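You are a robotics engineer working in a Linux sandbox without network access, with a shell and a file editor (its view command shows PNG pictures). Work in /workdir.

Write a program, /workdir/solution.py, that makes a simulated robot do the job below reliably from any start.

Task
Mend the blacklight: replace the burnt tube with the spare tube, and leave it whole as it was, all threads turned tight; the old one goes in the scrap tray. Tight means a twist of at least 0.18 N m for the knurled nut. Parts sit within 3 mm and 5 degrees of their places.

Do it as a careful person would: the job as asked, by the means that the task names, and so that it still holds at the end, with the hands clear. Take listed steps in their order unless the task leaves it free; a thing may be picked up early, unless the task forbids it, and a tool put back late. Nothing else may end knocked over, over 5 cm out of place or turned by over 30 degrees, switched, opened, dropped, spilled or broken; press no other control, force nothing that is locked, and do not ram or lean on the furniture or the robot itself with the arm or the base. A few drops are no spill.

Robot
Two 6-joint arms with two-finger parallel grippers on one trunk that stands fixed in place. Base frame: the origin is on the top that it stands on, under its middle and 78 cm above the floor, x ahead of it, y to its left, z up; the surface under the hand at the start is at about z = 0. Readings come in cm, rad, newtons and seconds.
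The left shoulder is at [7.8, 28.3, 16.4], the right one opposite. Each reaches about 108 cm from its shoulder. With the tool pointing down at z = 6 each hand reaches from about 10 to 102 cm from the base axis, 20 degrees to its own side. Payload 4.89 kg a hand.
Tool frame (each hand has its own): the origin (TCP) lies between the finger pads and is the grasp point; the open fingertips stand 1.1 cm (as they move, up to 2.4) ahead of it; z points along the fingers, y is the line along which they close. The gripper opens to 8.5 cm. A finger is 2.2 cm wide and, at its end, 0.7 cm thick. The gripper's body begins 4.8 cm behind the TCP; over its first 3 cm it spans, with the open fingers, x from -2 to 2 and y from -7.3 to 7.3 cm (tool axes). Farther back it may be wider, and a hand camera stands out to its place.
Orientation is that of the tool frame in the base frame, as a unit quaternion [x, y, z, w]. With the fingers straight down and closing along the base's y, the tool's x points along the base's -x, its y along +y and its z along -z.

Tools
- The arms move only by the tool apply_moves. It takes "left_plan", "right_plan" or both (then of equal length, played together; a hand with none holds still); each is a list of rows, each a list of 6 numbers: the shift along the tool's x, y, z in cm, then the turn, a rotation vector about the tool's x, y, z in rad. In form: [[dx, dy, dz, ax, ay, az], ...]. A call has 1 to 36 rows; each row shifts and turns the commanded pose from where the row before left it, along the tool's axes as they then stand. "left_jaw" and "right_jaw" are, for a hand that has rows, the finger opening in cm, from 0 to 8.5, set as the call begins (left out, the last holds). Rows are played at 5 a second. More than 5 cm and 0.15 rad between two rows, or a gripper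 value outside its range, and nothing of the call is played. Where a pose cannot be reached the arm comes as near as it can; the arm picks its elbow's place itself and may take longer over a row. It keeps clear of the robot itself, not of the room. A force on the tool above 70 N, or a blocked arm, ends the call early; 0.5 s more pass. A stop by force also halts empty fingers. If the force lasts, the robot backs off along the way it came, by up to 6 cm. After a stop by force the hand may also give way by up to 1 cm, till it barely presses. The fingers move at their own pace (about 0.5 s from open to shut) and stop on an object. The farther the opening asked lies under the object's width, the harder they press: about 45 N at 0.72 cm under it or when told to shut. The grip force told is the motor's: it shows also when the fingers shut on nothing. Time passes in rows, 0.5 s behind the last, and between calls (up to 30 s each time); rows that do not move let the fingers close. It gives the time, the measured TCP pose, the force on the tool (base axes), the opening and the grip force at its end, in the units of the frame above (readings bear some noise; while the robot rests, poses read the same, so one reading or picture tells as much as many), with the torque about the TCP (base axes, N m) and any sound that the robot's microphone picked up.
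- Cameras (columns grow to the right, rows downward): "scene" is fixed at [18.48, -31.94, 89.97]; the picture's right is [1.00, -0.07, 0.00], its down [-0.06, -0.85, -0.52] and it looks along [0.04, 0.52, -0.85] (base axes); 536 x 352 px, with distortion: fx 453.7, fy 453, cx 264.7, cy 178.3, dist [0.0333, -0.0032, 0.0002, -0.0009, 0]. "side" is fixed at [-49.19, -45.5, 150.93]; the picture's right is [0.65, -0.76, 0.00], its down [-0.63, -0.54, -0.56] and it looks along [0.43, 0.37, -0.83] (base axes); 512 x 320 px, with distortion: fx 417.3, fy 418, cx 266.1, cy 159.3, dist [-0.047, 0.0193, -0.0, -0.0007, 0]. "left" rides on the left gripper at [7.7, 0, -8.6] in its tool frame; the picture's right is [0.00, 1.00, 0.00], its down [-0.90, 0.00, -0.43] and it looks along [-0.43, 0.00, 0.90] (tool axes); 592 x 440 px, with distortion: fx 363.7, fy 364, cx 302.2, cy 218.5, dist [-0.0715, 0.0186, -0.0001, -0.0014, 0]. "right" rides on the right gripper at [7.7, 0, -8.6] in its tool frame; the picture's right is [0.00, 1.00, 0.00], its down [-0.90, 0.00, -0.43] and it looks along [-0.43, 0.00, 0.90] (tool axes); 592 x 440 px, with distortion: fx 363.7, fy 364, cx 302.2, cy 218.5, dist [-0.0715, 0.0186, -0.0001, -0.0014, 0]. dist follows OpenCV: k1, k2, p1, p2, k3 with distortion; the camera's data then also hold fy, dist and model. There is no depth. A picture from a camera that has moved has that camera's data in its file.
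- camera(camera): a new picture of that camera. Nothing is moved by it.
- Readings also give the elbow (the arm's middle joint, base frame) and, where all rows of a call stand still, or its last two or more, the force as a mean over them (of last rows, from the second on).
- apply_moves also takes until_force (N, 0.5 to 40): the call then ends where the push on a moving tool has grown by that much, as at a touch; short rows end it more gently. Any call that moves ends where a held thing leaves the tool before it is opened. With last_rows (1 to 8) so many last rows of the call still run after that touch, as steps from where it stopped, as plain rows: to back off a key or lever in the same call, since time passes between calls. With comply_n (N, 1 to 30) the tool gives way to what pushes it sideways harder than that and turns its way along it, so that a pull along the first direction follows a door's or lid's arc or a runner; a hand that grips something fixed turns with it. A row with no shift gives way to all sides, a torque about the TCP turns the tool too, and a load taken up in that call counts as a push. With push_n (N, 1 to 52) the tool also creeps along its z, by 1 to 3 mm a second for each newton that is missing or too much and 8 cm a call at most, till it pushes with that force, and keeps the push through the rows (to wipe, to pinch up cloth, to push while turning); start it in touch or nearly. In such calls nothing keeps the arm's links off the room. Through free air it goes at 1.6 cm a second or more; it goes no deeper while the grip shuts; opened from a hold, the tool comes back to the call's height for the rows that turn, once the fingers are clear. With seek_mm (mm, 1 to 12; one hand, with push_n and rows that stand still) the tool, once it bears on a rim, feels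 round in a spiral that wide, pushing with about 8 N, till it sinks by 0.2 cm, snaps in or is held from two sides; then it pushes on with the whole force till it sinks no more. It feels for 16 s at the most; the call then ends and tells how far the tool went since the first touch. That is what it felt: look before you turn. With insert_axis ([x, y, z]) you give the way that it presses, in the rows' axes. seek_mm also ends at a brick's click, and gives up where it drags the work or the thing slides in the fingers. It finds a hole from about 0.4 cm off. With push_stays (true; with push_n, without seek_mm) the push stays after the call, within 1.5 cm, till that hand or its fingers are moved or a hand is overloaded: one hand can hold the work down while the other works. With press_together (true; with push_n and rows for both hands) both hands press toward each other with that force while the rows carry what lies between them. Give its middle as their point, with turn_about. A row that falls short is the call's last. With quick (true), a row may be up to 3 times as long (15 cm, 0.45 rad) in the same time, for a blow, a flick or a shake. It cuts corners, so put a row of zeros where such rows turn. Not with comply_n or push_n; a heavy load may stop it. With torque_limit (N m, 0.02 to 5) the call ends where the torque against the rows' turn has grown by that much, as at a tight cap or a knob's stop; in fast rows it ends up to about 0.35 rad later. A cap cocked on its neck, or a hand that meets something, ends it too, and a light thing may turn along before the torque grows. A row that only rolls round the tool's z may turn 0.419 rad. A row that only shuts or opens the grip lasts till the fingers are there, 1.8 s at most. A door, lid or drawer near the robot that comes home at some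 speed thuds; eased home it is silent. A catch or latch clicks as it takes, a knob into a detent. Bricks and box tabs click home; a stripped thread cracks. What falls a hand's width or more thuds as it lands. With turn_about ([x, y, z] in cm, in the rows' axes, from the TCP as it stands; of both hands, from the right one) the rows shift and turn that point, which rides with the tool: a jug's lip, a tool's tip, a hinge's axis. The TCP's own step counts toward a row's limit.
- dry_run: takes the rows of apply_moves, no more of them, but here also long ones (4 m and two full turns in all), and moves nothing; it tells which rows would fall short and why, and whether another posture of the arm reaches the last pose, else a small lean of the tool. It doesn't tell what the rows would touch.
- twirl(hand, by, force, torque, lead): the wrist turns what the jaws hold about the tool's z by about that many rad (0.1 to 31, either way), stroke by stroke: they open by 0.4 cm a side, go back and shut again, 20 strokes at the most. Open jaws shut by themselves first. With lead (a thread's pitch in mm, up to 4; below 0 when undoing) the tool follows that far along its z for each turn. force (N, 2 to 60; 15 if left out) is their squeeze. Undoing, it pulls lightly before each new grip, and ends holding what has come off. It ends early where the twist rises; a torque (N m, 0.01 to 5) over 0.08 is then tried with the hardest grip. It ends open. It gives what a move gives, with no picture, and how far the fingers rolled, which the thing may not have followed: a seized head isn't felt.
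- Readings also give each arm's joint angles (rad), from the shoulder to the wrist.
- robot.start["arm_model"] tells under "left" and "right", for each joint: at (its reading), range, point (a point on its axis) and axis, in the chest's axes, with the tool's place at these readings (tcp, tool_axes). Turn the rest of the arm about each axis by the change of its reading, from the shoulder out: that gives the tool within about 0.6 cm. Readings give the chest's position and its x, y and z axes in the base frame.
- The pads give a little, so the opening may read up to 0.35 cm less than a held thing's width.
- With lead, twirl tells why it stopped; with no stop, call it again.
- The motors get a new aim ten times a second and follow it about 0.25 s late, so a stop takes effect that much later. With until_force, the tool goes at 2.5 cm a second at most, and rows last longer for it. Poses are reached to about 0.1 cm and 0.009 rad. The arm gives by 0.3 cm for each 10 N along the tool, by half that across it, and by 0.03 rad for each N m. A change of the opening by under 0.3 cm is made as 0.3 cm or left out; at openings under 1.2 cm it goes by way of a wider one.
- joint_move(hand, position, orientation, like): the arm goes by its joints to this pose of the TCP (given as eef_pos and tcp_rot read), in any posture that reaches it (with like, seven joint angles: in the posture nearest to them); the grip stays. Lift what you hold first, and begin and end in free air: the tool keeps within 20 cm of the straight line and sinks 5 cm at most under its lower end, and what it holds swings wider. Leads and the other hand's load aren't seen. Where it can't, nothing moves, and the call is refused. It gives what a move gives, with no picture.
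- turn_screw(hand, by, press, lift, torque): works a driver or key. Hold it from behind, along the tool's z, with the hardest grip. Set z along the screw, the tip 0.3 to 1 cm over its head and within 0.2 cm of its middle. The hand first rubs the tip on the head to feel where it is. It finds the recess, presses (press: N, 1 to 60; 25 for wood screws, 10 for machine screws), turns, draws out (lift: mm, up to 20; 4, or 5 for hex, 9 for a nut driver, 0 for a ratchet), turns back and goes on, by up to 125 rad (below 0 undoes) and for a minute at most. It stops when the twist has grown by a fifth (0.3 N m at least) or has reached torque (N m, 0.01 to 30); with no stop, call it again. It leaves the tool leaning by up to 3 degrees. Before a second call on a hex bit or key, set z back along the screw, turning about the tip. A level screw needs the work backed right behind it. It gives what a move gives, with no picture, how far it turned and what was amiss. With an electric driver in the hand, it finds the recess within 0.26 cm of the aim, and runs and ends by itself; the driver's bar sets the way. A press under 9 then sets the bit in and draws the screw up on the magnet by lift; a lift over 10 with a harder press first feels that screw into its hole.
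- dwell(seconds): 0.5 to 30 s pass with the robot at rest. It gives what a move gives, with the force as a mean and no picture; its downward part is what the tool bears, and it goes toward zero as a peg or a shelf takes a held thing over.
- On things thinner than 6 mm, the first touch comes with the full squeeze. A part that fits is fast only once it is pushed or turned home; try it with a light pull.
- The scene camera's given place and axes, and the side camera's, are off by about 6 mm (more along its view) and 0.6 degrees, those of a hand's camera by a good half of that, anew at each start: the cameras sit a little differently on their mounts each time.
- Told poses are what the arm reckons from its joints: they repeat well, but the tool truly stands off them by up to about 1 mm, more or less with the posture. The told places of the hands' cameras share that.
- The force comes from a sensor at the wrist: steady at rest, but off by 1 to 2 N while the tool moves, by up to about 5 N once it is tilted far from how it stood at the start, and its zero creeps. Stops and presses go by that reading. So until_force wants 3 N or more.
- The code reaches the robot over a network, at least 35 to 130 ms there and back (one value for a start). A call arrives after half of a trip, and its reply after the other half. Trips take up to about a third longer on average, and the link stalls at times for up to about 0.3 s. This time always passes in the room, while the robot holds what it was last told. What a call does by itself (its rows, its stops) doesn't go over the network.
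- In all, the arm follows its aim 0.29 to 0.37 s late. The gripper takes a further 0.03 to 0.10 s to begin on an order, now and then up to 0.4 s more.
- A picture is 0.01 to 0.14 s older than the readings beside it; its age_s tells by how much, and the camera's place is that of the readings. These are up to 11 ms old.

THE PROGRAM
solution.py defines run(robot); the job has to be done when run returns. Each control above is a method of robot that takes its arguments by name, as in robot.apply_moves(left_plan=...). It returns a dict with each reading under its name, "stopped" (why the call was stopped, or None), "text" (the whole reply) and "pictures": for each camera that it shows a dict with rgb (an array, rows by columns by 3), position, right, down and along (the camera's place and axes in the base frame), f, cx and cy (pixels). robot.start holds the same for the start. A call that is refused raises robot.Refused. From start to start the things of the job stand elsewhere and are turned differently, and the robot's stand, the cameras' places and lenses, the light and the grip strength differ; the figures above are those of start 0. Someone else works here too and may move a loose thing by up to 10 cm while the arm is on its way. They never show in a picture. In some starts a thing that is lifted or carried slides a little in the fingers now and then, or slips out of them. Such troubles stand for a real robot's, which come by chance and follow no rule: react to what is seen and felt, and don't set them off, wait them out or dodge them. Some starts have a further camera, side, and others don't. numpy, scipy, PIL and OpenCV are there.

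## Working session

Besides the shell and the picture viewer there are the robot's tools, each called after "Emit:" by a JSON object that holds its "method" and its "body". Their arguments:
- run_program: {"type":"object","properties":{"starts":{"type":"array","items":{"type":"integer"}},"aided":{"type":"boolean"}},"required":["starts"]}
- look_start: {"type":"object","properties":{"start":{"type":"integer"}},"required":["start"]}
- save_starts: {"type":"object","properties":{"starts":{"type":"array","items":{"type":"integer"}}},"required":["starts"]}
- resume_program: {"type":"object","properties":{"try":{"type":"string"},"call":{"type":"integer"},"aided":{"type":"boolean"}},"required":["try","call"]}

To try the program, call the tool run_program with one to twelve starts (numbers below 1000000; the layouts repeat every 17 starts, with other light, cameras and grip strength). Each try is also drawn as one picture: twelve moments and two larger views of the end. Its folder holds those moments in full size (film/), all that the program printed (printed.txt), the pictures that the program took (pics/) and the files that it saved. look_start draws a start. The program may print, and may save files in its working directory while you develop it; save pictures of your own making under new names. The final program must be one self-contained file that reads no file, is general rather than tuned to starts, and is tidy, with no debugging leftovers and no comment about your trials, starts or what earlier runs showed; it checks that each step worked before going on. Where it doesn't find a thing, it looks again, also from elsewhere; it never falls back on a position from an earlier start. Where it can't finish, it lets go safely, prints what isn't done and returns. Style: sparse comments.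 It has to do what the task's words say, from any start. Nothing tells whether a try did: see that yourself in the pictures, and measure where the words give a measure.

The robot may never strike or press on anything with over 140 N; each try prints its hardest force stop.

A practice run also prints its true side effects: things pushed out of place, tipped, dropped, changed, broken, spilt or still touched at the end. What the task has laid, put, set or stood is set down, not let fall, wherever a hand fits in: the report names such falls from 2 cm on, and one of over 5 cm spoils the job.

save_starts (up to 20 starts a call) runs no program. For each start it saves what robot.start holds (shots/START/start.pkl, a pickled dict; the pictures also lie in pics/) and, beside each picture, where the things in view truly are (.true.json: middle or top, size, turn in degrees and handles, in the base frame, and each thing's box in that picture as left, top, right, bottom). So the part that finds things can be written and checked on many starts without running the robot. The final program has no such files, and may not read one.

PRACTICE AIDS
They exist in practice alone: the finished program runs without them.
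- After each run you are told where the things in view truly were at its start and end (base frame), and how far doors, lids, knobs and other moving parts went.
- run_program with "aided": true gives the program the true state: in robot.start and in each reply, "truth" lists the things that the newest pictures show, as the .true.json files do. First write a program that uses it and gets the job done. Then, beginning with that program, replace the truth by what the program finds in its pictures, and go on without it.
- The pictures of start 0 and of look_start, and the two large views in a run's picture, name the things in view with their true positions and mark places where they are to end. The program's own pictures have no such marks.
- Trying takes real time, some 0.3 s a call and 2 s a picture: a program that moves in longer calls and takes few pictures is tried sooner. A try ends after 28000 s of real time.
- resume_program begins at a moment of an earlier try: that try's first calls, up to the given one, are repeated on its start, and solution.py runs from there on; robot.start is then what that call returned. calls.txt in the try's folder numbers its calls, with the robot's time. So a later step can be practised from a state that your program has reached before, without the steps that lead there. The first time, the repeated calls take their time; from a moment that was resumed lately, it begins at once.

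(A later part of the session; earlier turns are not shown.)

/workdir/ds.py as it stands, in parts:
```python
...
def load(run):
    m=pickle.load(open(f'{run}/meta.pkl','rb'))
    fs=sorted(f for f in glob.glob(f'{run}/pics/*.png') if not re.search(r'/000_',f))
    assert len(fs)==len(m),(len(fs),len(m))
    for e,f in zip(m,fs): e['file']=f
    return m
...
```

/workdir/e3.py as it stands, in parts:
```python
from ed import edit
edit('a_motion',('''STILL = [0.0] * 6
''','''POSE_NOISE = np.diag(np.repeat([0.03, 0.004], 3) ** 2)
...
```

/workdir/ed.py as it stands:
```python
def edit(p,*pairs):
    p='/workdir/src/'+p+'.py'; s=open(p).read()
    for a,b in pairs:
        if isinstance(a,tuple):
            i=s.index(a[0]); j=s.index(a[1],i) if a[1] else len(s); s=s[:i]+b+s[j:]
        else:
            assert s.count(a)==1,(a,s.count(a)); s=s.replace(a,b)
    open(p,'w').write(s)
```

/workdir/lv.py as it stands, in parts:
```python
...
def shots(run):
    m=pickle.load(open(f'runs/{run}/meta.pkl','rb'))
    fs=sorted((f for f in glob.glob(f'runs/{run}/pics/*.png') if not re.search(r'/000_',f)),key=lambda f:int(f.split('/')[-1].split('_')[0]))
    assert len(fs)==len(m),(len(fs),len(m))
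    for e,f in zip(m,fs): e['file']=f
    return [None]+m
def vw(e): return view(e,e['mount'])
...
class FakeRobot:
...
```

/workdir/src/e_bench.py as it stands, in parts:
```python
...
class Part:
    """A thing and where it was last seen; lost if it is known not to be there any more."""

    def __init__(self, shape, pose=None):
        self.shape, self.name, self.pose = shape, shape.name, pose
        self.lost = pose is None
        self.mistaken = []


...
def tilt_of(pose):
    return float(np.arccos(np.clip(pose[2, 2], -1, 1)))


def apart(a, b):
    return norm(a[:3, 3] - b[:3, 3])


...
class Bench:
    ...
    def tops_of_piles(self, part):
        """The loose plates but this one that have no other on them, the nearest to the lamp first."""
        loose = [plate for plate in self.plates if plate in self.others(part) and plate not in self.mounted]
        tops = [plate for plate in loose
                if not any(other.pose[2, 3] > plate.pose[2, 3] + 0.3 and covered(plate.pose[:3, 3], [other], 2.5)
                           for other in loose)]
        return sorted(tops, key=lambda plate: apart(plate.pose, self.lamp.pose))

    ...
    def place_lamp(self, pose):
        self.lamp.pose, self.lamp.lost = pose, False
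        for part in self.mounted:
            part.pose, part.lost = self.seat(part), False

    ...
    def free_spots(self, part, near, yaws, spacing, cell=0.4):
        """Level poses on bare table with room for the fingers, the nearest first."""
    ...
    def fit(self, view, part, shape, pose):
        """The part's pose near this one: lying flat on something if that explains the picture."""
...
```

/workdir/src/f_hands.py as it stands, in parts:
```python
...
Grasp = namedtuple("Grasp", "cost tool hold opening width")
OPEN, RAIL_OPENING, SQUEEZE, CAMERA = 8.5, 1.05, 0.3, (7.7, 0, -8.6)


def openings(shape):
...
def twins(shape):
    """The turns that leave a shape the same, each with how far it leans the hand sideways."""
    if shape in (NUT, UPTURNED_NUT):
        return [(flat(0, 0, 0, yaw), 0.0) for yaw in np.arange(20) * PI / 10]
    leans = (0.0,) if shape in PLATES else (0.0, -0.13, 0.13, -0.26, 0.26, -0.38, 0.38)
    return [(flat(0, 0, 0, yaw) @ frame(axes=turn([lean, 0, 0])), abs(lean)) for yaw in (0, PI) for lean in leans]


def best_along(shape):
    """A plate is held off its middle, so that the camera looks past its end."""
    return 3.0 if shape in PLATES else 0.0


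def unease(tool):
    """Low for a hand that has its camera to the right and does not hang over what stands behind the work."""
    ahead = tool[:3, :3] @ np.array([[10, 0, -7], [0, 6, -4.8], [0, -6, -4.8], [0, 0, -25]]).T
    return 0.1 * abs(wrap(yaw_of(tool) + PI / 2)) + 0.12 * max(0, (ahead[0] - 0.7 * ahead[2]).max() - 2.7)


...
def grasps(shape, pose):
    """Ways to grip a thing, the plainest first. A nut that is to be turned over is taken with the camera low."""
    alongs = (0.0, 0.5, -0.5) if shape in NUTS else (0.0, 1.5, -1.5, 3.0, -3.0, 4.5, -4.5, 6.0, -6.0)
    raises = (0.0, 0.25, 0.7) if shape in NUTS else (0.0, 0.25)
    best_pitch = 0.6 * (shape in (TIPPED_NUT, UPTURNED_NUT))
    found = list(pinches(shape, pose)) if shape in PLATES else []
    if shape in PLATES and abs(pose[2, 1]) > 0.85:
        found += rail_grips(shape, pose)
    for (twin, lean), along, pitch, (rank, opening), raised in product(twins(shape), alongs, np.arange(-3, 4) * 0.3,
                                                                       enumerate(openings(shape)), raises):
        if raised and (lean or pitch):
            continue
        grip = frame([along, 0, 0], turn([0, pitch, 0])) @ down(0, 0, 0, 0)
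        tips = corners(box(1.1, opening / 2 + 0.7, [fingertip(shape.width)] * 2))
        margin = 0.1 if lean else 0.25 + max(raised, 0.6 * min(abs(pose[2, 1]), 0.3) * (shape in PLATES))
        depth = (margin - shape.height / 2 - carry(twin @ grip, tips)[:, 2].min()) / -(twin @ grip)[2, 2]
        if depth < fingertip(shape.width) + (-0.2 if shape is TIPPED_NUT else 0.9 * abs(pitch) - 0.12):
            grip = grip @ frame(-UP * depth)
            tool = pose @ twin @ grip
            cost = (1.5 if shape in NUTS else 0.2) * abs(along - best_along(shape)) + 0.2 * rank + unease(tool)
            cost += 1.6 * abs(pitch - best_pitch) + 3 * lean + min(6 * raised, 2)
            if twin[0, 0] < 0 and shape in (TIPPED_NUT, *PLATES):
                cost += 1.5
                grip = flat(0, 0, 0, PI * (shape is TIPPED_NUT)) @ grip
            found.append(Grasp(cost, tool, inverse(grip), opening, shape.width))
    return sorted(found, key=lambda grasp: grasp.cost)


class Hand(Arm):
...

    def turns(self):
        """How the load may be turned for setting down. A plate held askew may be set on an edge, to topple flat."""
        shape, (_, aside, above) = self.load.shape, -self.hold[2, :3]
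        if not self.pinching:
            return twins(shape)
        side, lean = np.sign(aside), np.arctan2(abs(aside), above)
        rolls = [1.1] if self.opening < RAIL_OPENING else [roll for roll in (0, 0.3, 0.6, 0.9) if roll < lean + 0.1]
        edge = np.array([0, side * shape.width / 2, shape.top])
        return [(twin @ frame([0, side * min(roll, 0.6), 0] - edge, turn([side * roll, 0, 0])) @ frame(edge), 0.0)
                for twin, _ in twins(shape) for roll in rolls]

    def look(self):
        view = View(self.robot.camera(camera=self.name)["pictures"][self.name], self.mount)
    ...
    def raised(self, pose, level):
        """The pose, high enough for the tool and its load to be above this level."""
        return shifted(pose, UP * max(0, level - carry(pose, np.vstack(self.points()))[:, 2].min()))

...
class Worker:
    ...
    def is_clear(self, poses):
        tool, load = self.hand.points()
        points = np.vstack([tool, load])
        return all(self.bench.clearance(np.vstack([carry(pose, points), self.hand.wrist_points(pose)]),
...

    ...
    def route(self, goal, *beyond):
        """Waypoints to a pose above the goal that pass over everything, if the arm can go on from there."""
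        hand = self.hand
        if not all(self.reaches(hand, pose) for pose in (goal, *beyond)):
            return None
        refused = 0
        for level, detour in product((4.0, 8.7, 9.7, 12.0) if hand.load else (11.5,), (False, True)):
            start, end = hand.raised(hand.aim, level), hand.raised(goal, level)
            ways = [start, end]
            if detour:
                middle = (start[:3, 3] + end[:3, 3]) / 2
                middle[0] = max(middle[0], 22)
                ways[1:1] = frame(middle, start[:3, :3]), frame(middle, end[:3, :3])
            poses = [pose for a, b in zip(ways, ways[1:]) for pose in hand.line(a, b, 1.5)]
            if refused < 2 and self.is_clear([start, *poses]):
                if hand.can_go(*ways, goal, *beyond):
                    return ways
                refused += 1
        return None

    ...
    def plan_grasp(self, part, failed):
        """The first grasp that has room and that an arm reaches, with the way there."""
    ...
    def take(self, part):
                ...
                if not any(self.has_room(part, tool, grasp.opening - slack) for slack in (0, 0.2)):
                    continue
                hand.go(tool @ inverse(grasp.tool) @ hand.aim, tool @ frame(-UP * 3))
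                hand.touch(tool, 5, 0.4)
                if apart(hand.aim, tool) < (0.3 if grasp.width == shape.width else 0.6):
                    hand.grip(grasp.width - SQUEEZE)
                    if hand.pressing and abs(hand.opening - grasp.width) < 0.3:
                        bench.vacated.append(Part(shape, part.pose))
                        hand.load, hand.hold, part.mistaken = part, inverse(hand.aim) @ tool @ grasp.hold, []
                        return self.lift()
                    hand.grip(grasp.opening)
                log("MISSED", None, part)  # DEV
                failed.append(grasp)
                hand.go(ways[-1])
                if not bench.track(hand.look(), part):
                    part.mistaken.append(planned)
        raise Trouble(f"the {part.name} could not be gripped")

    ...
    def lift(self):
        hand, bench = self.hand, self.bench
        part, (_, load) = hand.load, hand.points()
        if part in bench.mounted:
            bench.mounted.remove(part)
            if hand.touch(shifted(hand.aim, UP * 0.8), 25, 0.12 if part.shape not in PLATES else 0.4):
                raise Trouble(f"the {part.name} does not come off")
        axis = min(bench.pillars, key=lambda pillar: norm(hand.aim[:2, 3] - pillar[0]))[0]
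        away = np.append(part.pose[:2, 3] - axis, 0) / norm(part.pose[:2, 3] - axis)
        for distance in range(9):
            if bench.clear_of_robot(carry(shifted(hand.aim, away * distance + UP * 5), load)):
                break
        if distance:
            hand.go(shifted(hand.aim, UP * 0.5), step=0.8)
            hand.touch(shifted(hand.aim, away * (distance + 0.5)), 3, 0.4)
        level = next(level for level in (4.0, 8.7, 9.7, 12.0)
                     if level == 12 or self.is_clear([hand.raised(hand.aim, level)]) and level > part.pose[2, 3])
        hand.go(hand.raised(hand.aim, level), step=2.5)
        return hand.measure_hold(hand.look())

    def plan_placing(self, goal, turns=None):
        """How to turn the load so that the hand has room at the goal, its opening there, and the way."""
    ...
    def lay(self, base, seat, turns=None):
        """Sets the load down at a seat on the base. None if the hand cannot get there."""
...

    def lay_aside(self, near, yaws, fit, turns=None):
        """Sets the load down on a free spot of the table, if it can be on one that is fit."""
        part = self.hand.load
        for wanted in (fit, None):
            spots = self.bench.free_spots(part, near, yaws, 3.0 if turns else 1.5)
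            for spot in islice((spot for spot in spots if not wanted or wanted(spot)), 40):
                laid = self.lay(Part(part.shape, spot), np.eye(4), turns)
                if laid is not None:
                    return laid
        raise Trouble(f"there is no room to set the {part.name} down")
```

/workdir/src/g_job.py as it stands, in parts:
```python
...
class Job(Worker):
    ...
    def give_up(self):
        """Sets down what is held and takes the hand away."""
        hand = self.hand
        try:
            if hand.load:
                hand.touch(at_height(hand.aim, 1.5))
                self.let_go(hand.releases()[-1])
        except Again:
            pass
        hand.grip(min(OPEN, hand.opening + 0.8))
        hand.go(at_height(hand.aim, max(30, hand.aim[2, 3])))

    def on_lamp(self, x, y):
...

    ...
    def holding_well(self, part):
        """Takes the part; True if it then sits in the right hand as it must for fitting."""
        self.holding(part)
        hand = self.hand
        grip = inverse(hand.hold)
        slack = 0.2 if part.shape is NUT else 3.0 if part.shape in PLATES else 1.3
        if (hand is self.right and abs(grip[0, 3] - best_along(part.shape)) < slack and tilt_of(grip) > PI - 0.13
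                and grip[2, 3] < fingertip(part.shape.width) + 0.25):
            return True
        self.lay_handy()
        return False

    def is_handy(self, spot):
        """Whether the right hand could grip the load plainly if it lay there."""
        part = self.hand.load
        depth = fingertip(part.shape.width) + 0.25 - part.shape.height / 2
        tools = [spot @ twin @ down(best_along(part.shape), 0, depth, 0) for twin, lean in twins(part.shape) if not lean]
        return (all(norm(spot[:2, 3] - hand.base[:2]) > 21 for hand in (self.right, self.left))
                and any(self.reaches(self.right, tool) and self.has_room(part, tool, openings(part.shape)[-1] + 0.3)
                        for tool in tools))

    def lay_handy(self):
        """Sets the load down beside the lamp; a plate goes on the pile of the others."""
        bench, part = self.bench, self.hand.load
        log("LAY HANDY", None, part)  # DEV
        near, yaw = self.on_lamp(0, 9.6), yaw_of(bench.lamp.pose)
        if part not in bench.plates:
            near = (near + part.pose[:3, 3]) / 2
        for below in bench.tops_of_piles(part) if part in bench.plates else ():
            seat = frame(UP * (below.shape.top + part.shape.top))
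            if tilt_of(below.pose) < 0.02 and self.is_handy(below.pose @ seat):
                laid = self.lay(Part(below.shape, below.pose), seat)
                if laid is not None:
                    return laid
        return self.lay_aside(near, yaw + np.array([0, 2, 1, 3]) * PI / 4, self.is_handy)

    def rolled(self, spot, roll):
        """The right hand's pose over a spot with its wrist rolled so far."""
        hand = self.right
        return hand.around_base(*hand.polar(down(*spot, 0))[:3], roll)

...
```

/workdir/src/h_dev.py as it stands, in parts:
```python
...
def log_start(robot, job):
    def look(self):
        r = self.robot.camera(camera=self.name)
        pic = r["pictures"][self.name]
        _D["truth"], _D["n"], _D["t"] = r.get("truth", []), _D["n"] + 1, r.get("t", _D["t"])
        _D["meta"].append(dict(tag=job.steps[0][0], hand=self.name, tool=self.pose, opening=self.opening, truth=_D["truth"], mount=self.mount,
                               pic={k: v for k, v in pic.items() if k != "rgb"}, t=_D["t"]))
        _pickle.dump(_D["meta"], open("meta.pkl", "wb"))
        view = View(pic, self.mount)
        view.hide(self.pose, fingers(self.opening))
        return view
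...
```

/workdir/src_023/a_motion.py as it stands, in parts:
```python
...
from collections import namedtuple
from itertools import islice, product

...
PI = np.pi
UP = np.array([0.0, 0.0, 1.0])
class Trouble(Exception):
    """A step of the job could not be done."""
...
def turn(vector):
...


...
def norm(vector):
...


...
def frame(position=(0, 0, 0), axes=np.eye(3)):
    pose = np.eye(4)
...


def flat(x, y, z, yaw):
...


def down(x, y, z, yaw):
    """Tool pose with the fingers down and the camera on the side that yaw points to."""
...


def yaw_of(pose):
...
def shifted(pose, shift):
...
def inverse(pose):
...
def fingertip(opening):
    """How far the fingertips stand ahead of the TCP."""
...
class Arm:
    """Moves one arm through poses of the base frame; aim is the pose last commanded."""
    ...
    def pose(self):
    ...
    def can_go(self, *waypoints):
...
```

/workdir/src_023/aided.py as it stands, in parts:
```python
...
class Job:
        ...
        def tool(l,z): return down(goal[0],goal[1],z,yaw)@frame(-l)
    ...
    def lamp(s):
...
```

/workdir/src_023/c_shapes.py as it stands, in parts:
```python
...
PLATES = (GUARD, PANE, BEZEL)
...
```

Emit:
{"method": "run_program", "body": {"starts": [30,22,26,27,21,19]}}

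```text
start 30: the program ran to its end; ended at 908 s after 600 calls; force stops 0; side effects: none; picture: runs/025_start30/film.png
truly, at the start (base frame, cm): tube guard middle [18.0, -10.0, 5.0], turned -90.0 degrees; filter pane middle [18.0, -10.0, 5.8], turned -90.0 degrees; lamp bezel middle [18.0, -10.0, 6.7], turned -90.0 degrees; spare tube middle [22.5, 19.1, 1.1], turned 7.0 degrees; knurled nut middle [18.0, -1.0, 7.9], turned -90.0 degrees; knurled nut middle [18.0, -19.0, 7.9], turned -90.0 degrees; scrap top [25.0, -39.0, 0.4], turned -90.0 degrees; leaflet middle [42.6, -13.2, 13.3], turned -87.0 degrees; blacklight housing middle [18.0, -10.0, 3.9], turned -90.0 degrees
truly, at the end (base frame, cm): tube guard middle [28.9, -10.4, 2.1], turned -90.0 degrees; filter pane middle [28.9, -10.4, 1.3], turned -90.0 degrees; lamp bezel middle [28.6, -10.3, 0.4], turned -90.0 degrees; spare tube middle [22.5, 19.1, 1.1], turned 7.0 degrees; knurled nut middle [25.8, 4.8, 0.8], turned -44.0 degrees; knurled nut middle [26.2, -23.5, 0.8], turned -13.0 degrees; burnt tube middle [18.0, -10.1, 3.2], turned -90.0 degrees; scrap top [25.0, -39.0, 0.4], turned -90.0 degrees; leaflet middle [42.6, -13.2, 13.3], turned -87.0 degrees; blacklight housing middle [18.0, -10.1, 3.9], turned -90.0 degrees; scrap tray middle [25.0, -39.0, 1.3], turned -90.0 degrees
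The blacklight is mended and the burnt tube lies in the scrap tray.

start 22: the program ran to its end; ended at 657 s after 448 calls; force stops 0; side effects: none; picture: runs/025_start22/film.png
truly, at the start (base frame, cm): tube guard middle [13.0, 5.0, 5.0], turned -90.0 degrees; filter pane middle [13.0, 5.0, 5.8], turned -90.0 degrees; lamp bezel middle [13.0, 5.0, 6.7], turned -90.0 degrees; spare tube middle [8.1, 26.4, 0.8], turned 12.0 degrees; knurled nut middle [13.0, 14.0, 7.9], turned -90.0 degrees; knurled nut middle [13.0, -4.0, 7.9], turned -90.0 degrees; scrap top [20.0, -24.0, 0.4], turned -90.0 degrees
truly, at the end (base frame, cm): tube guard middle [12.9, 5.0, 5.0], turned -90.0 degrees; filter pane middle [9.8, -17.9, 0.5], turned -90.0 degrees; lamp bezel middle [24.5, 3.4, 0.4], turned -91.0 degrees; spare tube middle [8.1, 26.4, 0.8], turned 12.0 degrees; knurled nut middle [21.0, 19.2, 0.8], turned -44.0 degrees; knurled nut middle [21.0, -9.2, 0.8], turned -43.0 degrees; burnt tube middle [13.0, 5.0, 3.2], turned -90.0 degrees; scrap top [20.0, -24.0, 0.4], turned -90.0 degrees; scrap tray middle [20.0, -24.0, 1.3], turned -90.0 degrees; blacklight housing middle [13.0, 5.0, 3.9], turned -90.0 degrees
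Stopped, because it did not work after several tries. Not done: drop test; drop test; drop test; drop test; take the tube guard off; drop test; drop test; drop test; drop test.

start 26: the program ran to its end; ended at 807 s after 537 calls; force stops 0; side effects: none; picture: runs/025_start26/film.png
truly, at the start (base frame, cm): tube guard middle [13.0, 5.0, 5.0], turned -90.0 degrees; filter pane middle [13.0, 5.0, 5.8], turned -90.0 degrees; lamp bezel middle [13.0, 5.0, 6.7], turned -90.0 degrees; spare tube middle [9.3, 29.6, 0.8], turned -13.0 degrees; knurled nut middle [13.0, 14.0, 7.9], turned -90.0 degrees; knurled nut middle [13.0, -4.0, 7.9], turned -90.0 degrees; scrap top [20.0, -24.0, 0.4], turned -90.0 degrees; leaflet middle [37.4, 7.4, 13.3], turned -93.0 degrees; tube cradle middle [21.0, 33.0, 1.1], turned -90.0 degrees
truly, at the end (base frame, cm): 
Stopped, because it did not work after several tries. Not done: drop test; take the tube guard off; drop test; drop test; drop test; drop test.

start 27: the program ran to its end; ended at 759 s after 470 calls; force stops 0; side effects: none; picture: runs/025_start27/film.png
truly, at the start (base frame, cm): tube guard middle [13.0, 15.0, 5.0], turned -90.0 degrees; filter pane middle [13.0, 15.0, 5.8], turned -90.0 degrees; lamp bezel middle [13.0, 15.0, 6.7], turned -90.0 degrees; spare tube middle [3.2, 21.4, 0.8], turned 90.0 degrees; knurled nut middle [13.0, 24.0, 7.9], turned -90.0 degrees; knurled nut middle [13.0, 6.0, 7.9], turned -90.0 degrees; scrap top [20.0, -14.0, 0.4], turned -90.0 degrees; leaflet middle [36.6, 21.8, 13.3], turned -91.0 degrees; tube cradle middle [21.0, 43.0, 1.1], turned -90.0 degrees
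truly, at the end (base frame, cm): 
Stopped, because there is no room to set the tube guard down. Not done: drop test; drop test; drop test.

start 21: the program ran to its end; ended at 710 s after 456 calls; force stops 0; side effects: none; picture: runs/025_start21/film.png
truly, at the start (base frame, cm): tube guard middle [18.0, 0.0, 5.0], turned -90.0 degrees; filter pane middle [18.0, 0.0, 5.8], turned -90.0 degrees; lamp bezel middle [18.0, 0.0, 6.7], turned -90.0 degrees; spare tube middle [13.2, 21.4, 0.8], turned -125.0 degrees; knurled nut middle [18.0, 9.0, 7.9], turned -90.0 degrees; knurled nut middle [18.0, -9.0, 7.9], turned -90.0 degrees; scrap top [25.0, -29.0, 0.4], turned -90.0 degrees; leaflet middle [42.1, 9.7, 13.3], turned -94.0 degrees; scrap tray middle [25.0, -29.0, 1.3], turned -90.0 degrees; tube cradle middle [26.0, 28.0, 1.1], turned -90.0 degrees
truly, at the end (base frame, cm): tube guard middle [24.1, -0.2, 1.9], turned -89.0 degrees; filter pane middle [27.4, 0.4, 1.3], turned -90.0 degrees; lamp bezel middle [27.3, 0.4, 0.4], turned -90.0 degrees; spare tube middle [13.2, 21.4, 0.8], turned -125.0 degrees; knurled nut middle [26.2, 14.4, 0.8], turned -43.0 degrees; knurled nut middle [26.3, -13.6, 0.8], turned -18.0 degrees; burnt tube middle [18.0, 0.0, 3.2], turned -90.0 degrees; scrap top [25.0, -29.0, 0.4], turned -90.0 degrees; blacklight housing middle [18.0, 0.0, 3.9], turned -90.0 degrees; leaflet middle [42.1, 9.7, 13.3], turned -94.0 degrees; scrap tray middle [25.0, -29.0, 1.3], turned -90.0 degrees
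Stopped, because there is no room to set the tube guard down. Not done: drop test; drop test; drop test; drop test.

start 19: the program ran to its end; ended at 958 s after 576 calls; force stops 0; side effects: none; picture: runs/025_start19/film.png
truly, at the start (base frame, cm): tube guard middle [18.0, 5.0, 5.0], turned -90.0 degrees; filter pane middle [18.0, 5.0, 5.8], turned -90.0 degrees; lamp bezel middle [18.0, 5.0, 6.7], turned -90.0 degrees; spare tube middle [16.4, 29.8, 0.8], turned 141.0 degrees; knurled nut middle [18.0, 14.0, 7.9], turned -90.0 degrees; knurled nut middle [18.0, -4.0, 7.9], turned -90.0 degrees; scrap top [25.0, -24.0, 0.4], turned -90.0 degrees; leaflet middle [44.1, 11.7, 13.3], turned -90.0 degrees
truly, at the end (base frame, cm): tube guard middle [28.8, 5.5, 2.1], turned -90.0 degrees; filter pane middle [28.8, 5.4, 1.3], turned -90.0 degrees; lamp bezel middle [28.5, 5.2, 0.4], turned -90.0 degrees; spare tube middle [16.4, 29.8, 0.8], turned 141.0 degrees; knurled nut middle [25.5, 19.9, 0.8], turned -42.0 degrees; knurled nut middle [26.3, -8.4, 0.8], turned -27.0 degrees; burnt tube middle [17.9, 5.0, 3.2], turned -90.0 degrees; scrap top [25.0, -24.0, 0.4], turned -90.0 degrees; blacklight housing middle [17.9, 5.0, 3.9], turned -90.0 degrees; leaflet middle [44.1, 11.7, 13.3], turned -90.0 degrees; scrap tray middle [25.0, -24.0, 1.3], turned -90.0 degrees; tube cradle middle [24.9, 37.2, 1.1], turned -97.0 degrees
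The blacklight is mended and the burnt tube lies in the scrap tray.
```

```bash
cd /workdir; f(){ grep -v " mv \|refresh\| hold \|leaflet\| lamp black" runs/025_start$1/log.txt | sed 's/hand would fall short: row [0-9, ]*//; s/the arm would meet//; s/  */ /g' | cut -c1-150; }; for s in 21 27; do echo == $s; f $s | tac | sed '/FUZZ DROP/q' | tac | awk '!/ dry /|| c++<3' | head -20; done; for s in 22 26; do echo == $s; f $s | tac | sed '/FUZZ DROP/q' | tac | awk '!/ dry /|| c++<3' | head -32; done
```

```text
== 21
 674.3 FUZZ DROP tube guard 5.607
 676.9 SLIP
 679.5 search tube guard #98 ok e0.77 c0.99 s1.00 at [24.08 -0.06 1.85] y-88.8 t12.1
 679.5 grasp tube guard right 3.569 3.300 [-0. -8.9 2.27]
 690.1 track tube guard #99 ok e0.84 c0.99 s0.77 at [24.16 -0.1 1.96] y-88.8 t12.7
 697.0 LAY HANDY tube guard
 697.0 TROUBLE there is no room to set the tube guard down
== 27
 722.9 FUZZ DROP tube guard 5.601
 725.7 SLIP
 728.3 search tube guard #100 ok e0.78 c0.99 s1.00 at [18.88 15.07 1.97] y-91.4 t11.9
 728.3 grasp tube guard right 3.559 3.300 [-0. -8.9 2.27]
 739.8 track tube guard #101 ok e0.90 c0.99 s0.74 at [18.92 15.06 1.98] y-91.3 t12.9
 746.9 LAY HANDY tube guard
 746.9 TROUBLE there is no room to set the tube guard down
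== 22
 360.8 FUZZ DROP lamp bezel 5.049
 363.5 SLIP
 366.1 search lamp bezel #47 ok e0.85 c0.99 s1.00 at [22.18 5.08 0.4 ] y85.3 t0.0
 366.1 grasp lamp bezel right 0.008 5.400 [-3. -0. 2.07]
 376.6 track lamp bezel #48 ok e0.77 c0.99 s1.00 at [22.22 5.06 0.4 ] y-94.6 t0.0
 383.4 LAY HANDY lamp bezel
 391.8 track lamp bezel #51 ok e0.78 c0.99 s1.00 at [22.61 4.76 0.4 ] y-90.0 t0.0
 391.8 STEP take the filter pane off
 395.2 track lamp bezel #52 ok e0.86 c0.99 s1.00 at [22.58 4.76 0.4 ] y-90.3 t0.0
 395.2 grasp filter pane right 0.000 6.000 [-3. -0. 1.92]
 406.4 LAY HANDY filter pane
 415.8 track filter pane #56 ok e0.82 c0.98 s1.00 at [22.51 4.75 1.25] y-89.9 t0.0
 415.8 STEP drop test
 415.8 grasp filter pane right 0.000 6.000 [-3. -0. 1.92]
 417.7 track filter pane #57 ok e0.82 c0.98 s1.00 at [22.51 4.76 1.25] y-89.8 t0.0
 426.3 SLIP
 428.9 search filter pane #59 ok e0.89 c0.95 s1.00 at [18.4 4.27 1.12] y-90.4 t17.2
 428.9 grasp filter pane right 3.753 3.700 [-0.13 -8.7 2.8 ]
 441.7 track filter pane #60 ok e0.85 c0.98 s0.92 at [18.42 4.29 1.06] y-90.5 t17.4
 448.8 MISSED filter pane
 450.3 track filter pane #61 ok e0.58 c0.93 s0.92 at [18.41 4.31 1.04] y-90.7 t17.2
 450.3 grasp filter pane right 3.753 3.700 [-0.13 8.7 2.8 ]
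 452.8 track filter pane #62 ok e0.57 c0.91 s0.92 at [18.31 4.29 0.71] y-89.7 t16.6
 459.6 MISSED filter pane
 461.1 track filter pane #63 ok e0.57 c0.93 s0.92 at [18.34 4.39 0.76] y-89.5 t16.5
 461.1 NO GRASP filter pane
 467.3 track filter pane #65 ok e0.61 c0.95 s1.00 at [18.55 4.28 1.16] y-90.1 t15.1
 467.3 DRAG filter pane [ 2.12 -2.12 0. ]
 482.8 search filter pane #66 ok e0.75 c0.98 s1.00 at [20.62 2.39 0.95] y-90.4 t13.8
 482.8 grasp filter pane right 3.584 3.700 [-0.13 -8.7 2.8 ]
 495.7 track filter pane #67 ok e0.81 c0.79 s0.92 at [20.59 2.4 0.98] y-90.1 t12.9
 502.4 LAY HANDY filter pane
== 26
 584.8 FUZZ DROP filter pane 5.256
 587.6 SLIP
 590.3 search filter pane #80 ok e0.82 c0.93 s1.00 at [18.83 3.76 1.15] y-90.3 t20.2
 590.3 grasp filter pane right 3.743 3.700 [-0.13 -8.7 2.8 ]
 601.3 track filter pane #81 ok e0.77 c0.98 s0.99 at [18.83 3.76 1.05] y-90.0 t16.9
 608.8 LAY HANDY filter pane
 617.5 track filter pane #84 ok e0.88 c0.98 s0.99 at [23.82 4.8 1.09] y-87.5 t0.8
 617.5 STEP drop test
 617.5 grasp filter pane right 0.809 5.500 [ 0. -0. 1.92]
 622.3 track filter pane #85 ok e0.85 c0.98 s0.90 at [23.88 4.75 1.25] y-87.5 t0.0
 629.4 LAY HANDY filter pane
 637.9 track filter pane #88 ok e0.83 c0.98 s0.91 at [23.98 4.81 1.25] y-88.1 t0.0
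 637.9 grasp filter pane right 1.103 5.500 [ 1.5 -0. 1.92]
 640.1 track filter pane #89 ok e0.86 c0.98 s0.80 at [23.99 4.82 1.25] y-88.0 t0.0
 647.3 SLIP
 650.2 search filter pane #90 ok e0.85 c0.97 s1.00 at [24.07 4.87 1.25] y91.8 t0.0
 650.2 grasp filter pane right 1.403 5.500 [ 3. -0. 1.92]
 659.9 track filter pane #91 ok e0.86 c0.98 s0.69 at [24.04 4.83 1.25] y-88.0 t0.0
 666.9 LAY HANDY filter pane
 675.4 track filter pane #94 ok e0.86 c0.98 s0.69 at [23.93 4.51 1.25] y-87.5 t0.0
 675.4 grasp filter pane right 1.104 5.500 [ 1.5 -0. 1.92]
 677.8 track filter pane #95 ok e0.84 c0.98 s0.80 at [23.95 4.53 1.25] y-87.5 t0.0
 685.0 LAY HANDY filter pane
 693.8 track filter pane #98 ok e0.86 c0.98 s0.80 at [23.95 4.6 1.25] y-87.8 t0.0
 693.8 grasp filter pane right 1.104 5.500 [ 1.5 -0. 1.92]
 695.9 track filter pane #99 ok e0.87 c0.98 s0.80 at [23.92 4.58 1.25] y-87.8 t0.0
 703.1 LAY HANDY filter pane
 711.6 track filter pane #102 ok e0.85 c0.98 s0.80 at [23.96 4.54 1.25] y-87.6 t0.0
 711.6 grasp filter pane right 1.104 5.500 [ 1.5 -0. 1.92]
 714.0 track filter pane #103 ok e0.86 c0.98 s0.80 at [23.95 4.54 1.25] y-87.6 t0.0
 721.1 LAY HANDY filter pane
 730.2 track filter pane #106 ok e0.85 c0.98 s0.80 at [23.94 4.6 1.25] y-87.6 t0.0
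```

```bash
cd /workdir && f(){ grep -v "refresh\|leaflet\| lamp black" runs/025_start$1/log.txt | sed 's/hand would fall short: row [0-9, ]*//; s/the arm would meet//; s/  */ /g' | cut -c1-170; }; f 21 | tail -12; echo; f 22 | grep -v " mv " | sed -n '/^ 502.4 LAY/,$p' | head -24; echo;  f 26 | grep " hold " | tail -4;  f 26 | grep "bezel" | tail -3; grep "refresh lamp bez" runs/025_start26/log.txt | tail -2
```

```text
 691.7 mv r [23.13 -8.96 7.24] y1 e[-0.05 0. 0.03] F[-0.2 -0.4 -0.7] T[ 0.06 -0.08 -0.01] o3.27 g0.0 
 694.0 mv r [23.83 -8.95 4.27] y1 e[-0.02 0.03 -0.01] F[-0.1 -0.8 -1.1] T[ 0.08 -0.09 0. ] o3.27 g0.0 
 695.3 mv r [23.82 -8.95 4.27] y1 e[-0.02 0.03 -0.01] F[-0.35 -0.55 -0.75] T[ 0.02 -0.09 0. ] o2.61 g17.3 
 697.0 mv r [23.89 -8.99 12.14] y1 e[ 0.04 -0.01 -0. ] F[-0.6 -0.6 -1.2] T[ 0.04 -0.14 -0.01] o2.61 g17.2 
 697.0 hold tube guard #100 ok e0.82 c0.98 s0.40 at [24.13 -0.08 9.7 ] y-88.8 t11.7 rel [-0.05 -8.92 2.38]
 697.0 LAY HANDY tube guard
 697.0 TROUBLE there is no room to set the tube guard down
 703.8 mv r [23.74 -9.05 4.23] y1 e[-0.11 -0.07 0. ] F[-0.2 -0.8 -0.8] T[ 0.09 -0.09 0.01] o2.61 g16.9 STOP stopped in row 22 (right hand): the force on the tool changed 
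 704.9 mv r [23.74 -9.05 4.22] y1 e[-0.01 -0.01 -0. ] F[-0.26 -0.68 -0.91] T[ 0.08 -0.09 0. ] o3.4 g0.1 
 706.8 mv r [23.12 -9.05 14.07] y1 e[ 0.01 -0.01 0.04] F[ 0.1 -0.2 -1.1] T[ 0.01 -0.05 -0.03] o3.4 g0.1 
 707.9 mv r [23.13 -9.05 14.06] y1 e[ 0.01 -0. 0.02] F[ 0.33 -0.32 -1.11] T[ 0.03 -0.03 -0.02] o4.19 g0.1 
 709.6 mv r [23.09 -8.98 30. ] y1 e[-0.01 0.02 0. ] F[ 0.5 -0.3 -1.6] T[ 0.04 -0.03 -0.02] o4.22 g0.1 

 502.4 LAY HANDY filter pane
 505.1 SLIP
 510.8 search filter pane #69 ok e0.82 c0.98 s1.00 at [ 9.74 -18.98 0.45] y-81.4 t0.0
 510.8 track scrap tray #69 ok e0.80 c0.99 s0.74 at [ 19.96 -23.95 1.3 ] y-90.1 t0.0
 510.8 grasp filter pane right 0.495 6.000 [-2.87 -0. 1.36]
 520.3 track filter pane #70 ok e0.90 c0.82 s0.85 at [ 9.77 -19.03 0.45] y-81.1 t0.0
 527.0 hold filter pane #71 ok e0.85 c0.80 s0.52 at [ 9.81 -19.09 4.36] y-81.2 t0.9 rel [-2.85 -0.02 1.44]
 527.0 LAY HANDY filter pane
 529.0 hold filter pane #72 ok e0.85 c0.86 s0.52 at [ 9.78 -17.95 4.52] y-89.8 t0.1 rel [-2.86 -0.01 1.35]
 535.7 track filter pane #73 ok e0.87 c0.90 s1.00 at [ 9.82 -17.86 0.45] y-90.3 t0.0
 535.7 grasp filter pane right 0.492 6.000 [-2.87 -0. 1.36]
 537.5 track filter pane #74 ok e0.91 c0.87 s0.81 at [ 9.81 -17.87 0.45] y-90.3 t0.0
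 544.1 hold filter pane #75 ok e0.86 c0.86 s0.52 at [ 9.81 -17.97 4.43] y-90.2 t0.9 rel [-2.81 -0. 1.42]
 544.1 LAY HANDY filter pane
 545.8 hold filter pane #76 ok e0.86 c0.85 s0.52 at [ 9.77 -17.92 4.43] y-90.2 t0.2 rel [-2.89 0.02 1.41]
 552.6 track filter pane #77 ok e0.87 c0.90 s0.99 at [ 9.83 -17.97 0.45] y-90.2 t0.0
 552.6 grasp filter pane right 0.492 6.000 [-2.87 -0. 1.36]
 554.5 track filter pane #78 ok e0.89 c0.87 s0.85 at [ 9.85 -17.94 0.45] y-90.2 t0.0
 561.1 hold filter pane #79 ok e0.87 c0.85 s0.52 at [ 9.87 -18.08 4.5 ] y-90.2 t0.5 rel [-2.72 0. 1.39]
 561.1 LAY HANDY filter pane
 562.7 hold filter pane #80 ok e0.86 c0.86 s0.52 at [ 9.79 -17.94 4.42] y-90.2 t0.5 rel [-2.79 0.01 1.4 ]
 569.4 track filter pane #81 ok e0.86 c0.90 s1.00 at [ 9.82 -17.9 0.45] y-90.2 t0.0
 569.4 grasp filter pane right 0.492 6.000 [-2.87 -0. 1.36]
 571.3 track filter pane #82 ok e0.92 c0.87 s0.80 at [ 9.79 -17.89 0.45] y-90.2 t0.0

 775.9 hold filter pane #116 ok e0.85 c0.75 s0.58 at [23.95 4.55 4.45] y-87.4 t0.8 rel [-1.37 -0.05 1.85]
 777.6 hold filter pane #117 ok e0.87 c0.76 s0.58 at [23.95 4.71 4.4 ] y-88.0 t0.1 rel [-1.35 -0.09 1.92]
 794.4 hold filter pane #120 ok e0.80 c0.92 s0.47 at [23.97 4.94 4.39] y-88.1 t0.3 rel [ 1.39 -0.03 1.96]
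 796.1 hold filter pane #121 ok e0.81 c0.94 s0.47 at [23.98 4.78 4.43] y-87.5 t0.4 rel [ 1.35 -0.1 1.97]
 417.3 hold lamp bezel #53 ok e0.69 c0.98 s0.62 at [22.62 4.79 4.36] y-89.9 t0.1 rel [-3.05 -0.06 2.18]
 425.3 track lamp bezel #54 ok e0.79 c0.99 s1.00 at [22.64 4.78 0.4 ] y-89.8 t0.0
 429.7 track lamp bezel #55 ok e0.84 c0.99 s1.00 at [22.67 4.74 0.4 ] y-89.9 t0.0
 590.3 refresh lamp bezel #80 ok e0.84 c0.99 s0.94 at [23.91  4.75  0.4 ] y-87.8 t0.0
 650.2 refresh lamp bezel #90 BAD e0.54 c0.73 s0.35 at [25.42  4.68  0.4 ] y-92.5 t0.0
```

```bash
cd /workdir && grep "refresh\|leaflet\|lamp black\|search scrap\|search spare" runs/025_start21/log.txt | tail -9 | cut -c1-130; grep "leaflet\|search s" runs/025_start21/log.txt | tail -3 | cut -c1-130; grep "refresh" runs/025_start27/log.txt | tail -3 | cut -c1-130;  grep " dry " runs/025_start22/log.txt | tail -2 | cut -c1-260
```

```text
 554.9 refresh lamp bezel #76 ok e0.74 c0.98 s0.72 at [27.28  0.46  0.4 ] y-90.4 t0.0
 610.9 refresh knurled nut/U #86 ok e0.75 c0.97 s1.00 at [ 26.22 -13.57   0.8 ] y-90.0 t0.0
 610.9 refresh knurled nut/U #86 ok e0.87 c0.97 s1.00 at [26.17 14.48  0.8 ] y-90.0 t0.0
 610.9 refresh lamp bezel #86 ok e0.87 c0.97 s0.44 at [27.3   0.44  0.4 ] y-90.4 t0.0
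 641.6 leaflet leaflet #91 ok e0.69 c0.80 s0.98 at [41.96  9.67  0.  ] y-94.0 t0.0
 645.3 lamp blacklight #92 ok e0.99 c0.82 s1.00 at [17.93  0.04  0.  ] y-90.0 t0.0
 679.5 refresh filter pane #98 ok e0.83 c0.95 s0.70 at [27.3   0.42  1.25] y-90.3 t0.0
 679.5 refresh knurled nut/U #98 ok e0.80 c0.97 s1.00 at [ 26.22 -13.55   0.8 ] y-90.0 t0.0
 679.5 refresh knurled nut/U #98 ok e0.86 c0.97 s1.00 at [26.17 14.48  0.8 ] y-90.0 t0.0
 197.5 leaflet leaflet #19 ok e0.69 c0.76 s0.98 at [41.97  9.62  0.  ] y-94.1 t0.0
 407.4 leaflet leaflet #52 ok e0.71 c0.76 s0.98 at [41.99  9.64  0.  ] y-94.0 t0.0
 641.6 leaflet leaflet #91 ok e0.69 c0.80 s0.98 at [41.96  9.67  0.  ] y-94.0 t0.0
 728.3 refresh filter pane #100 ok e0.84 c0.96 s0.70 at [22.09 15.56  1.25] y-89.6 t0.0
 728.3 refresh knurled nut/U #100 ok e0.80 c0.97 s1.00 at [21.   1.6  0.8] y-90.0 t0.0
 728.3 refresh knurled nut/U #100 ok e0.78 c0.97 s1.00 at [20.98 29.64  0.8 ] y-108.0 t0.0
```

```bash
cd /workdir && cat > t51.py <<'E'
from t30 import *
Arm.can_go.__globals__["log_dry"]=lambda *a:None
S=shots('025_start21'); w=Job(FakeRobot()); b=w.bench; w.use=lambda h: setattr(w,'hand',h)
R=np.radians
b.place_lamp(flat(17.93,.04,0,-PI/2))
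for p,P in ((b.leaflet,flat(41.96,9.67,0,R(-94))),(b.tray,flat(25,-29,1.3,-PI/2)),(b.spare,flat(13.2,21.4,.8,R(-125))),(b.plates[2],flat(27.3,.44,.4,R(-90.4))),(b.plates[1],flat(27.3,.42,1.25,R(-90.3))),(b.nuts[0],flat(26.2,-13.55,.8,0)),(b.nuts[1],flat(26.17,14.5,.8,0)),(b.plates[0],flat(24.16,-.1,1.96,R(-88.8))@frame(axes=turn([R(12.7),0,0])))):
    p.pose,p.lost=P,False; b.mounted.discard(p)
b.overviews=[vw(S[91])]; p=b.plates[0]; w.right.aim=down(25,0,26,0)
g,_=w.plan_grasp(p,[]); print(g.cost,g.hold.round(2),g.tool.round(2))
h=w.right; h.load,h.hold=p,g.hold@frame([0,0,-.11]); h.aim=shifted(g.tool,UP*7.9); h.reply=dict(h.reply,right_opening=2.61); p.pose=h.aim@h.hold
below=b.tops_of_piles(p); print([q.name for q in below]); goal=below[0].pose@frame(UP*.85); print('handy',w.is_handy(goal))
print(w.plan_placing(goal))
print([q[:3,3] for q in islice(b.free_spots(p,w.on_lamp(0,9.6),-PI/2+np.array([0,2,1,3])*PI/4,1.5),5)])
E
python3 t51.py
```

```text
3.5881091611850287 [[ 0.    1.    0.   -0.  ]
 [ 1.   -0.    0.   -8.9 ]
 [-0.   -0.   -1.    2.27]
 [ 0.    0.    0.    1.  ]] [[ 0.98  0.02  0.22 23.85]
 [ 0.02 -1.    0.   -9.01]
 [ 0.22 -0.   -0.98  4.18]
 [ 0.    0.    0.    1.  ]]
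['filter pane']
handy True
None
[array([  7.8, -14.4,   0.4]), array([ 35. , -23.6,   0.4]), array([  8.2, -16. ,   0.4]), array([  8.6, -17.6,   0.4]), array([  6.6, -15.6,   0.4])]
```

```bash
cd /workdir && python3 - <<'E'
from ed import edit
edit('a_motion',("import islice, product","import chain, islice, product"))
edit('e_bench',
 ('''    """A thing and where it was last seen; lost if it is known not to be there any more."""
''','''    """A thing and where it was last seen; lost if it is known not to be there any more.

    mistaken are poses that came to nothing; awkward are those at which it could not be gripped plainly.
    """
'''),
 ("        self.mistaken = []\n","        self.mistaken, self.awkward = [], []\n"))
edit('f_hands',
 (("    def turns(self):","    def look(self):"),'''    def turns(self):
        """How the load may be turned for setting down. A pinched plate may be set on an edge, to topple flat."""
        shape, ways = self.load.shape, []
        if not self.pinching:
            return twins(shape)
        rolls = (1.1,) if self.opening < RAIL_OPENING else (0.0, 0.3, 0.6, 0.9)
        for (twin, _), roll in product(twins(shape), {*rolls, *np.negative(rolls)}):
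            edge = np.array([0, np.sign(roll) * shape.width / 2, shape.top])
            ways.append((twin @ frame([0, np.clip(roll, -0.6, 0.6), 0] - edge, turn([roll, 0, 0])) @ frame(edge), 0.0))
        return ways

'''),
 ('''def unease(tool):
''','''def is_plain(shape, hold):
    """Whether a thing sits in the fingers as it must for fitting."""
    grip = inverse(hold)
    slack = 0.2 if shape in NUTS else 2.5 if shape in PLATES else 1.3
    return (abs(grip[0, 3] - best_along(shape)) < slack and tilt_of(grip) > PI - 0.13
            and grip[2, 3] < fingertip(shape.width) + 0.25)


def unease(tool):
'''),
 ("""            found.append(Grasp(cost, tool, inverse(grip), opening, shape.width))
""","""            cost += 2.2 * (shape in PLATES and not is_plain(shape, inverse(grip)))
            found.append(Grasp(cost, tool, inverse(grip), opening, shape.width))
"""),
 ("product((4.0, 8.7, 9.7, 12.0) if hand.load else (11.5,), (False, True))","product(LEVELS if hand.load else (11.5,), (False, True))"),
 ("""        level = next(level for level in (4.0, 8.7, 9.7, 12.0)
                     if level == 12 or self.is_clear([hand.raised(hand.aim, level)]) and level > part.pose[2, 3])
""","""        level = next((level for level in LEVELS
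                      if level > part.pose[2, 3] and self.is_clear([hand.raised(hand.aim, level)])), 12.0)
"""),
 ("OPEN, RAIL_OPENING, SQUEEZE, CAMERA = 8.5, 1.05, 0.3, (7.7, 0, -8.6)\n","OPEN, RAIL_OPENING, SQUEEZE, CAMERA = 8.5, 1.05, 0.3, (7.7, 0, -8.6)\nLEVELS = (4.0, 8.7, 9.7, 12.0, 19.0)  # heights at which a load may be carried\n"),
 ("""                        hand.load, hand.hold, part.mistaken = part, inverse(hand.aim) @ tool @ grasp.hold, []
""","""                        if not is_plain(shape, grasp.hold):
                            part.awkward.append(part.pose)
                        hand.load, hand.hold, part.mistaken = part, inverse(hand.aim) @ tool @ grasp.hold, []
"""),
 (("    def lay_aside(",None),'''    def lay_aside(self, near, yaws, fit, turns=None, piles=()):
        """Sets the load down on one of the piles or on a free spot of the table, if it can be where that is fit."""
        part = self.hand.load
        for wanted in (fit, None):
            spots = chain(piles, self.bench.free_spots(part, near, yaws, 3.0 if turns else 1.5))
            for spot in islice((spot for spot in spots if not wanted or wanted(spot)), 40):
                laid = self.lay(Part(part.shape, spot), np.eye(4), turns)
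                if laid is not None:
                    return laid
        raise Trouble(f"there is no room to set the {part.name} down")
'''))
edit('g_job',
 (("        hand = self.hand\n        grip = inverse(hand.hold)","        self.lay_handy()\n        return False"),"""        if self.hand is self.right and is_plain(part.shape, self.hand.hold):
            return True
"""),
 ("""        return (all(norm(spot[:2, 3] - hand.base[:2]) > 21 for hand in (self.right, self.left))
""","""        return (all(norm(spot[:2, 3] - hand.base[:2]) > 21 for hand in (self.right, self.left))
                and all(apart(spot, pose) > 1.2 for pose in part.awkward)
"""),
 (("        near, yaw = self.on_lamp(0, 9.6)","    def rolled("),"""        near, yaws = self.on_lamp(0, 9.6), yaw_of(bench.lamp.pose) + np.array([0, 2, 1, 3]) * PI / 4
        if part not in bench.plates:
            return self.lay_aside((near + part.pose[:3, 3]) / 2, yaws, self.is_handy)
        piles = [below.pose @ frame(UP * (below.shape.top + part.shape.top))
                 for below in bench.tops_of_piles(part) if tilt_of(below.pose) < 0.02]
        return self.lay_aside(near, yaws, self.is_handy, piles=piles)

"""))
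E
sed -n '/def holding_well/,/def rolled/p' src/g_job.py; python3 t51.py | tail -8 | cut -c1-200
```

```text
    def holding_well(self, part):
        """Takes the part; True if it then sits in the right hand as it must for fitting."""
        self.holding(part)
        if self.hand is self.right and is_plain(part.shape, self.hand.hold):
            return True
        self.lay_handy()
        return False

    def is_handy(self, spot):
        """Whether the right hand could grip the load plainly if it lay there."""
        part = self.hand.load
        depth = fingertip(part.shape.width) + 0.25 - part.shape.height / 2
        tools = [spot @ twin @ down(best_along(part.shape), 0, depth, 0) for twin, lean in twins(part.shape) if not lean]
        return (all(norm(spot[:2, 3] - hand.base[:2]) > 21 for hand in (self.right, self.left))
                and all(apart(spot, pose) > 1.2 for pose in part.awkward)
                and any(self.reaches(self.right, tool) and self.has_room(part, tool, openings(part.shape)[-1] + 0.3)
                        for tool in tools))

    def lay_handy(self):
        """Sets the load down beside the lamp; a plate goes on the pile of the others."""
        bench, part = self.bench, self.hand.load
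        log("LAY HANDY", None, part)  # DEV
        near, yaws = self.on_lamp(0, 9.6), yaw_of(bench.lamp.pose) + np.array([0, 2, 1, 3]) * PI / 4
        if part not in bench.plates:
            return self.lay_aside((near + part.pose[:3, 3]) / 2, yaws, self.is_handy)
        piles = [below.pose @ frame(UP * (below.shape.top + part.shape.top))
                 for below in bench.tops_of_piles(part) if tilt_of(below.pose) < 0.02]
        return self.lay_aside(near, yaws, self.is_handy, piles=piles)

    def rolled(self, spot, roll):
       [ 0.   ,  0.   ,  0.   ,  1.   ]]), 0.0, 3.41, [array([[ 0.975,  0.021,  0.22 , 23.847],
       [ 0.02 , -1.   ,  0.005, -9.009],
       [ 0.22 , -0.   , -0.976, 12.078],
       [ 0.   ,  0.   ,  0.   ,  1.   ]]), array([[ 0.955, -0.005,  0.296, 26.606],
       [-0.005, -1.   , -0.002, -8.476],
       [ 0.296, -0.   , -0.955,  7.487],
       [ 0.   ,  0.   ,  0.   ,  1.   ]])])
[array([  7.8, -14.4,   0.4]), array([ 35. , -23.6,   0.4]), array([  8.2, -16. ,   0.4]), array([  8.6, -17.6,   0.4]), array([  6.6, -15.6,   0.4])]
```

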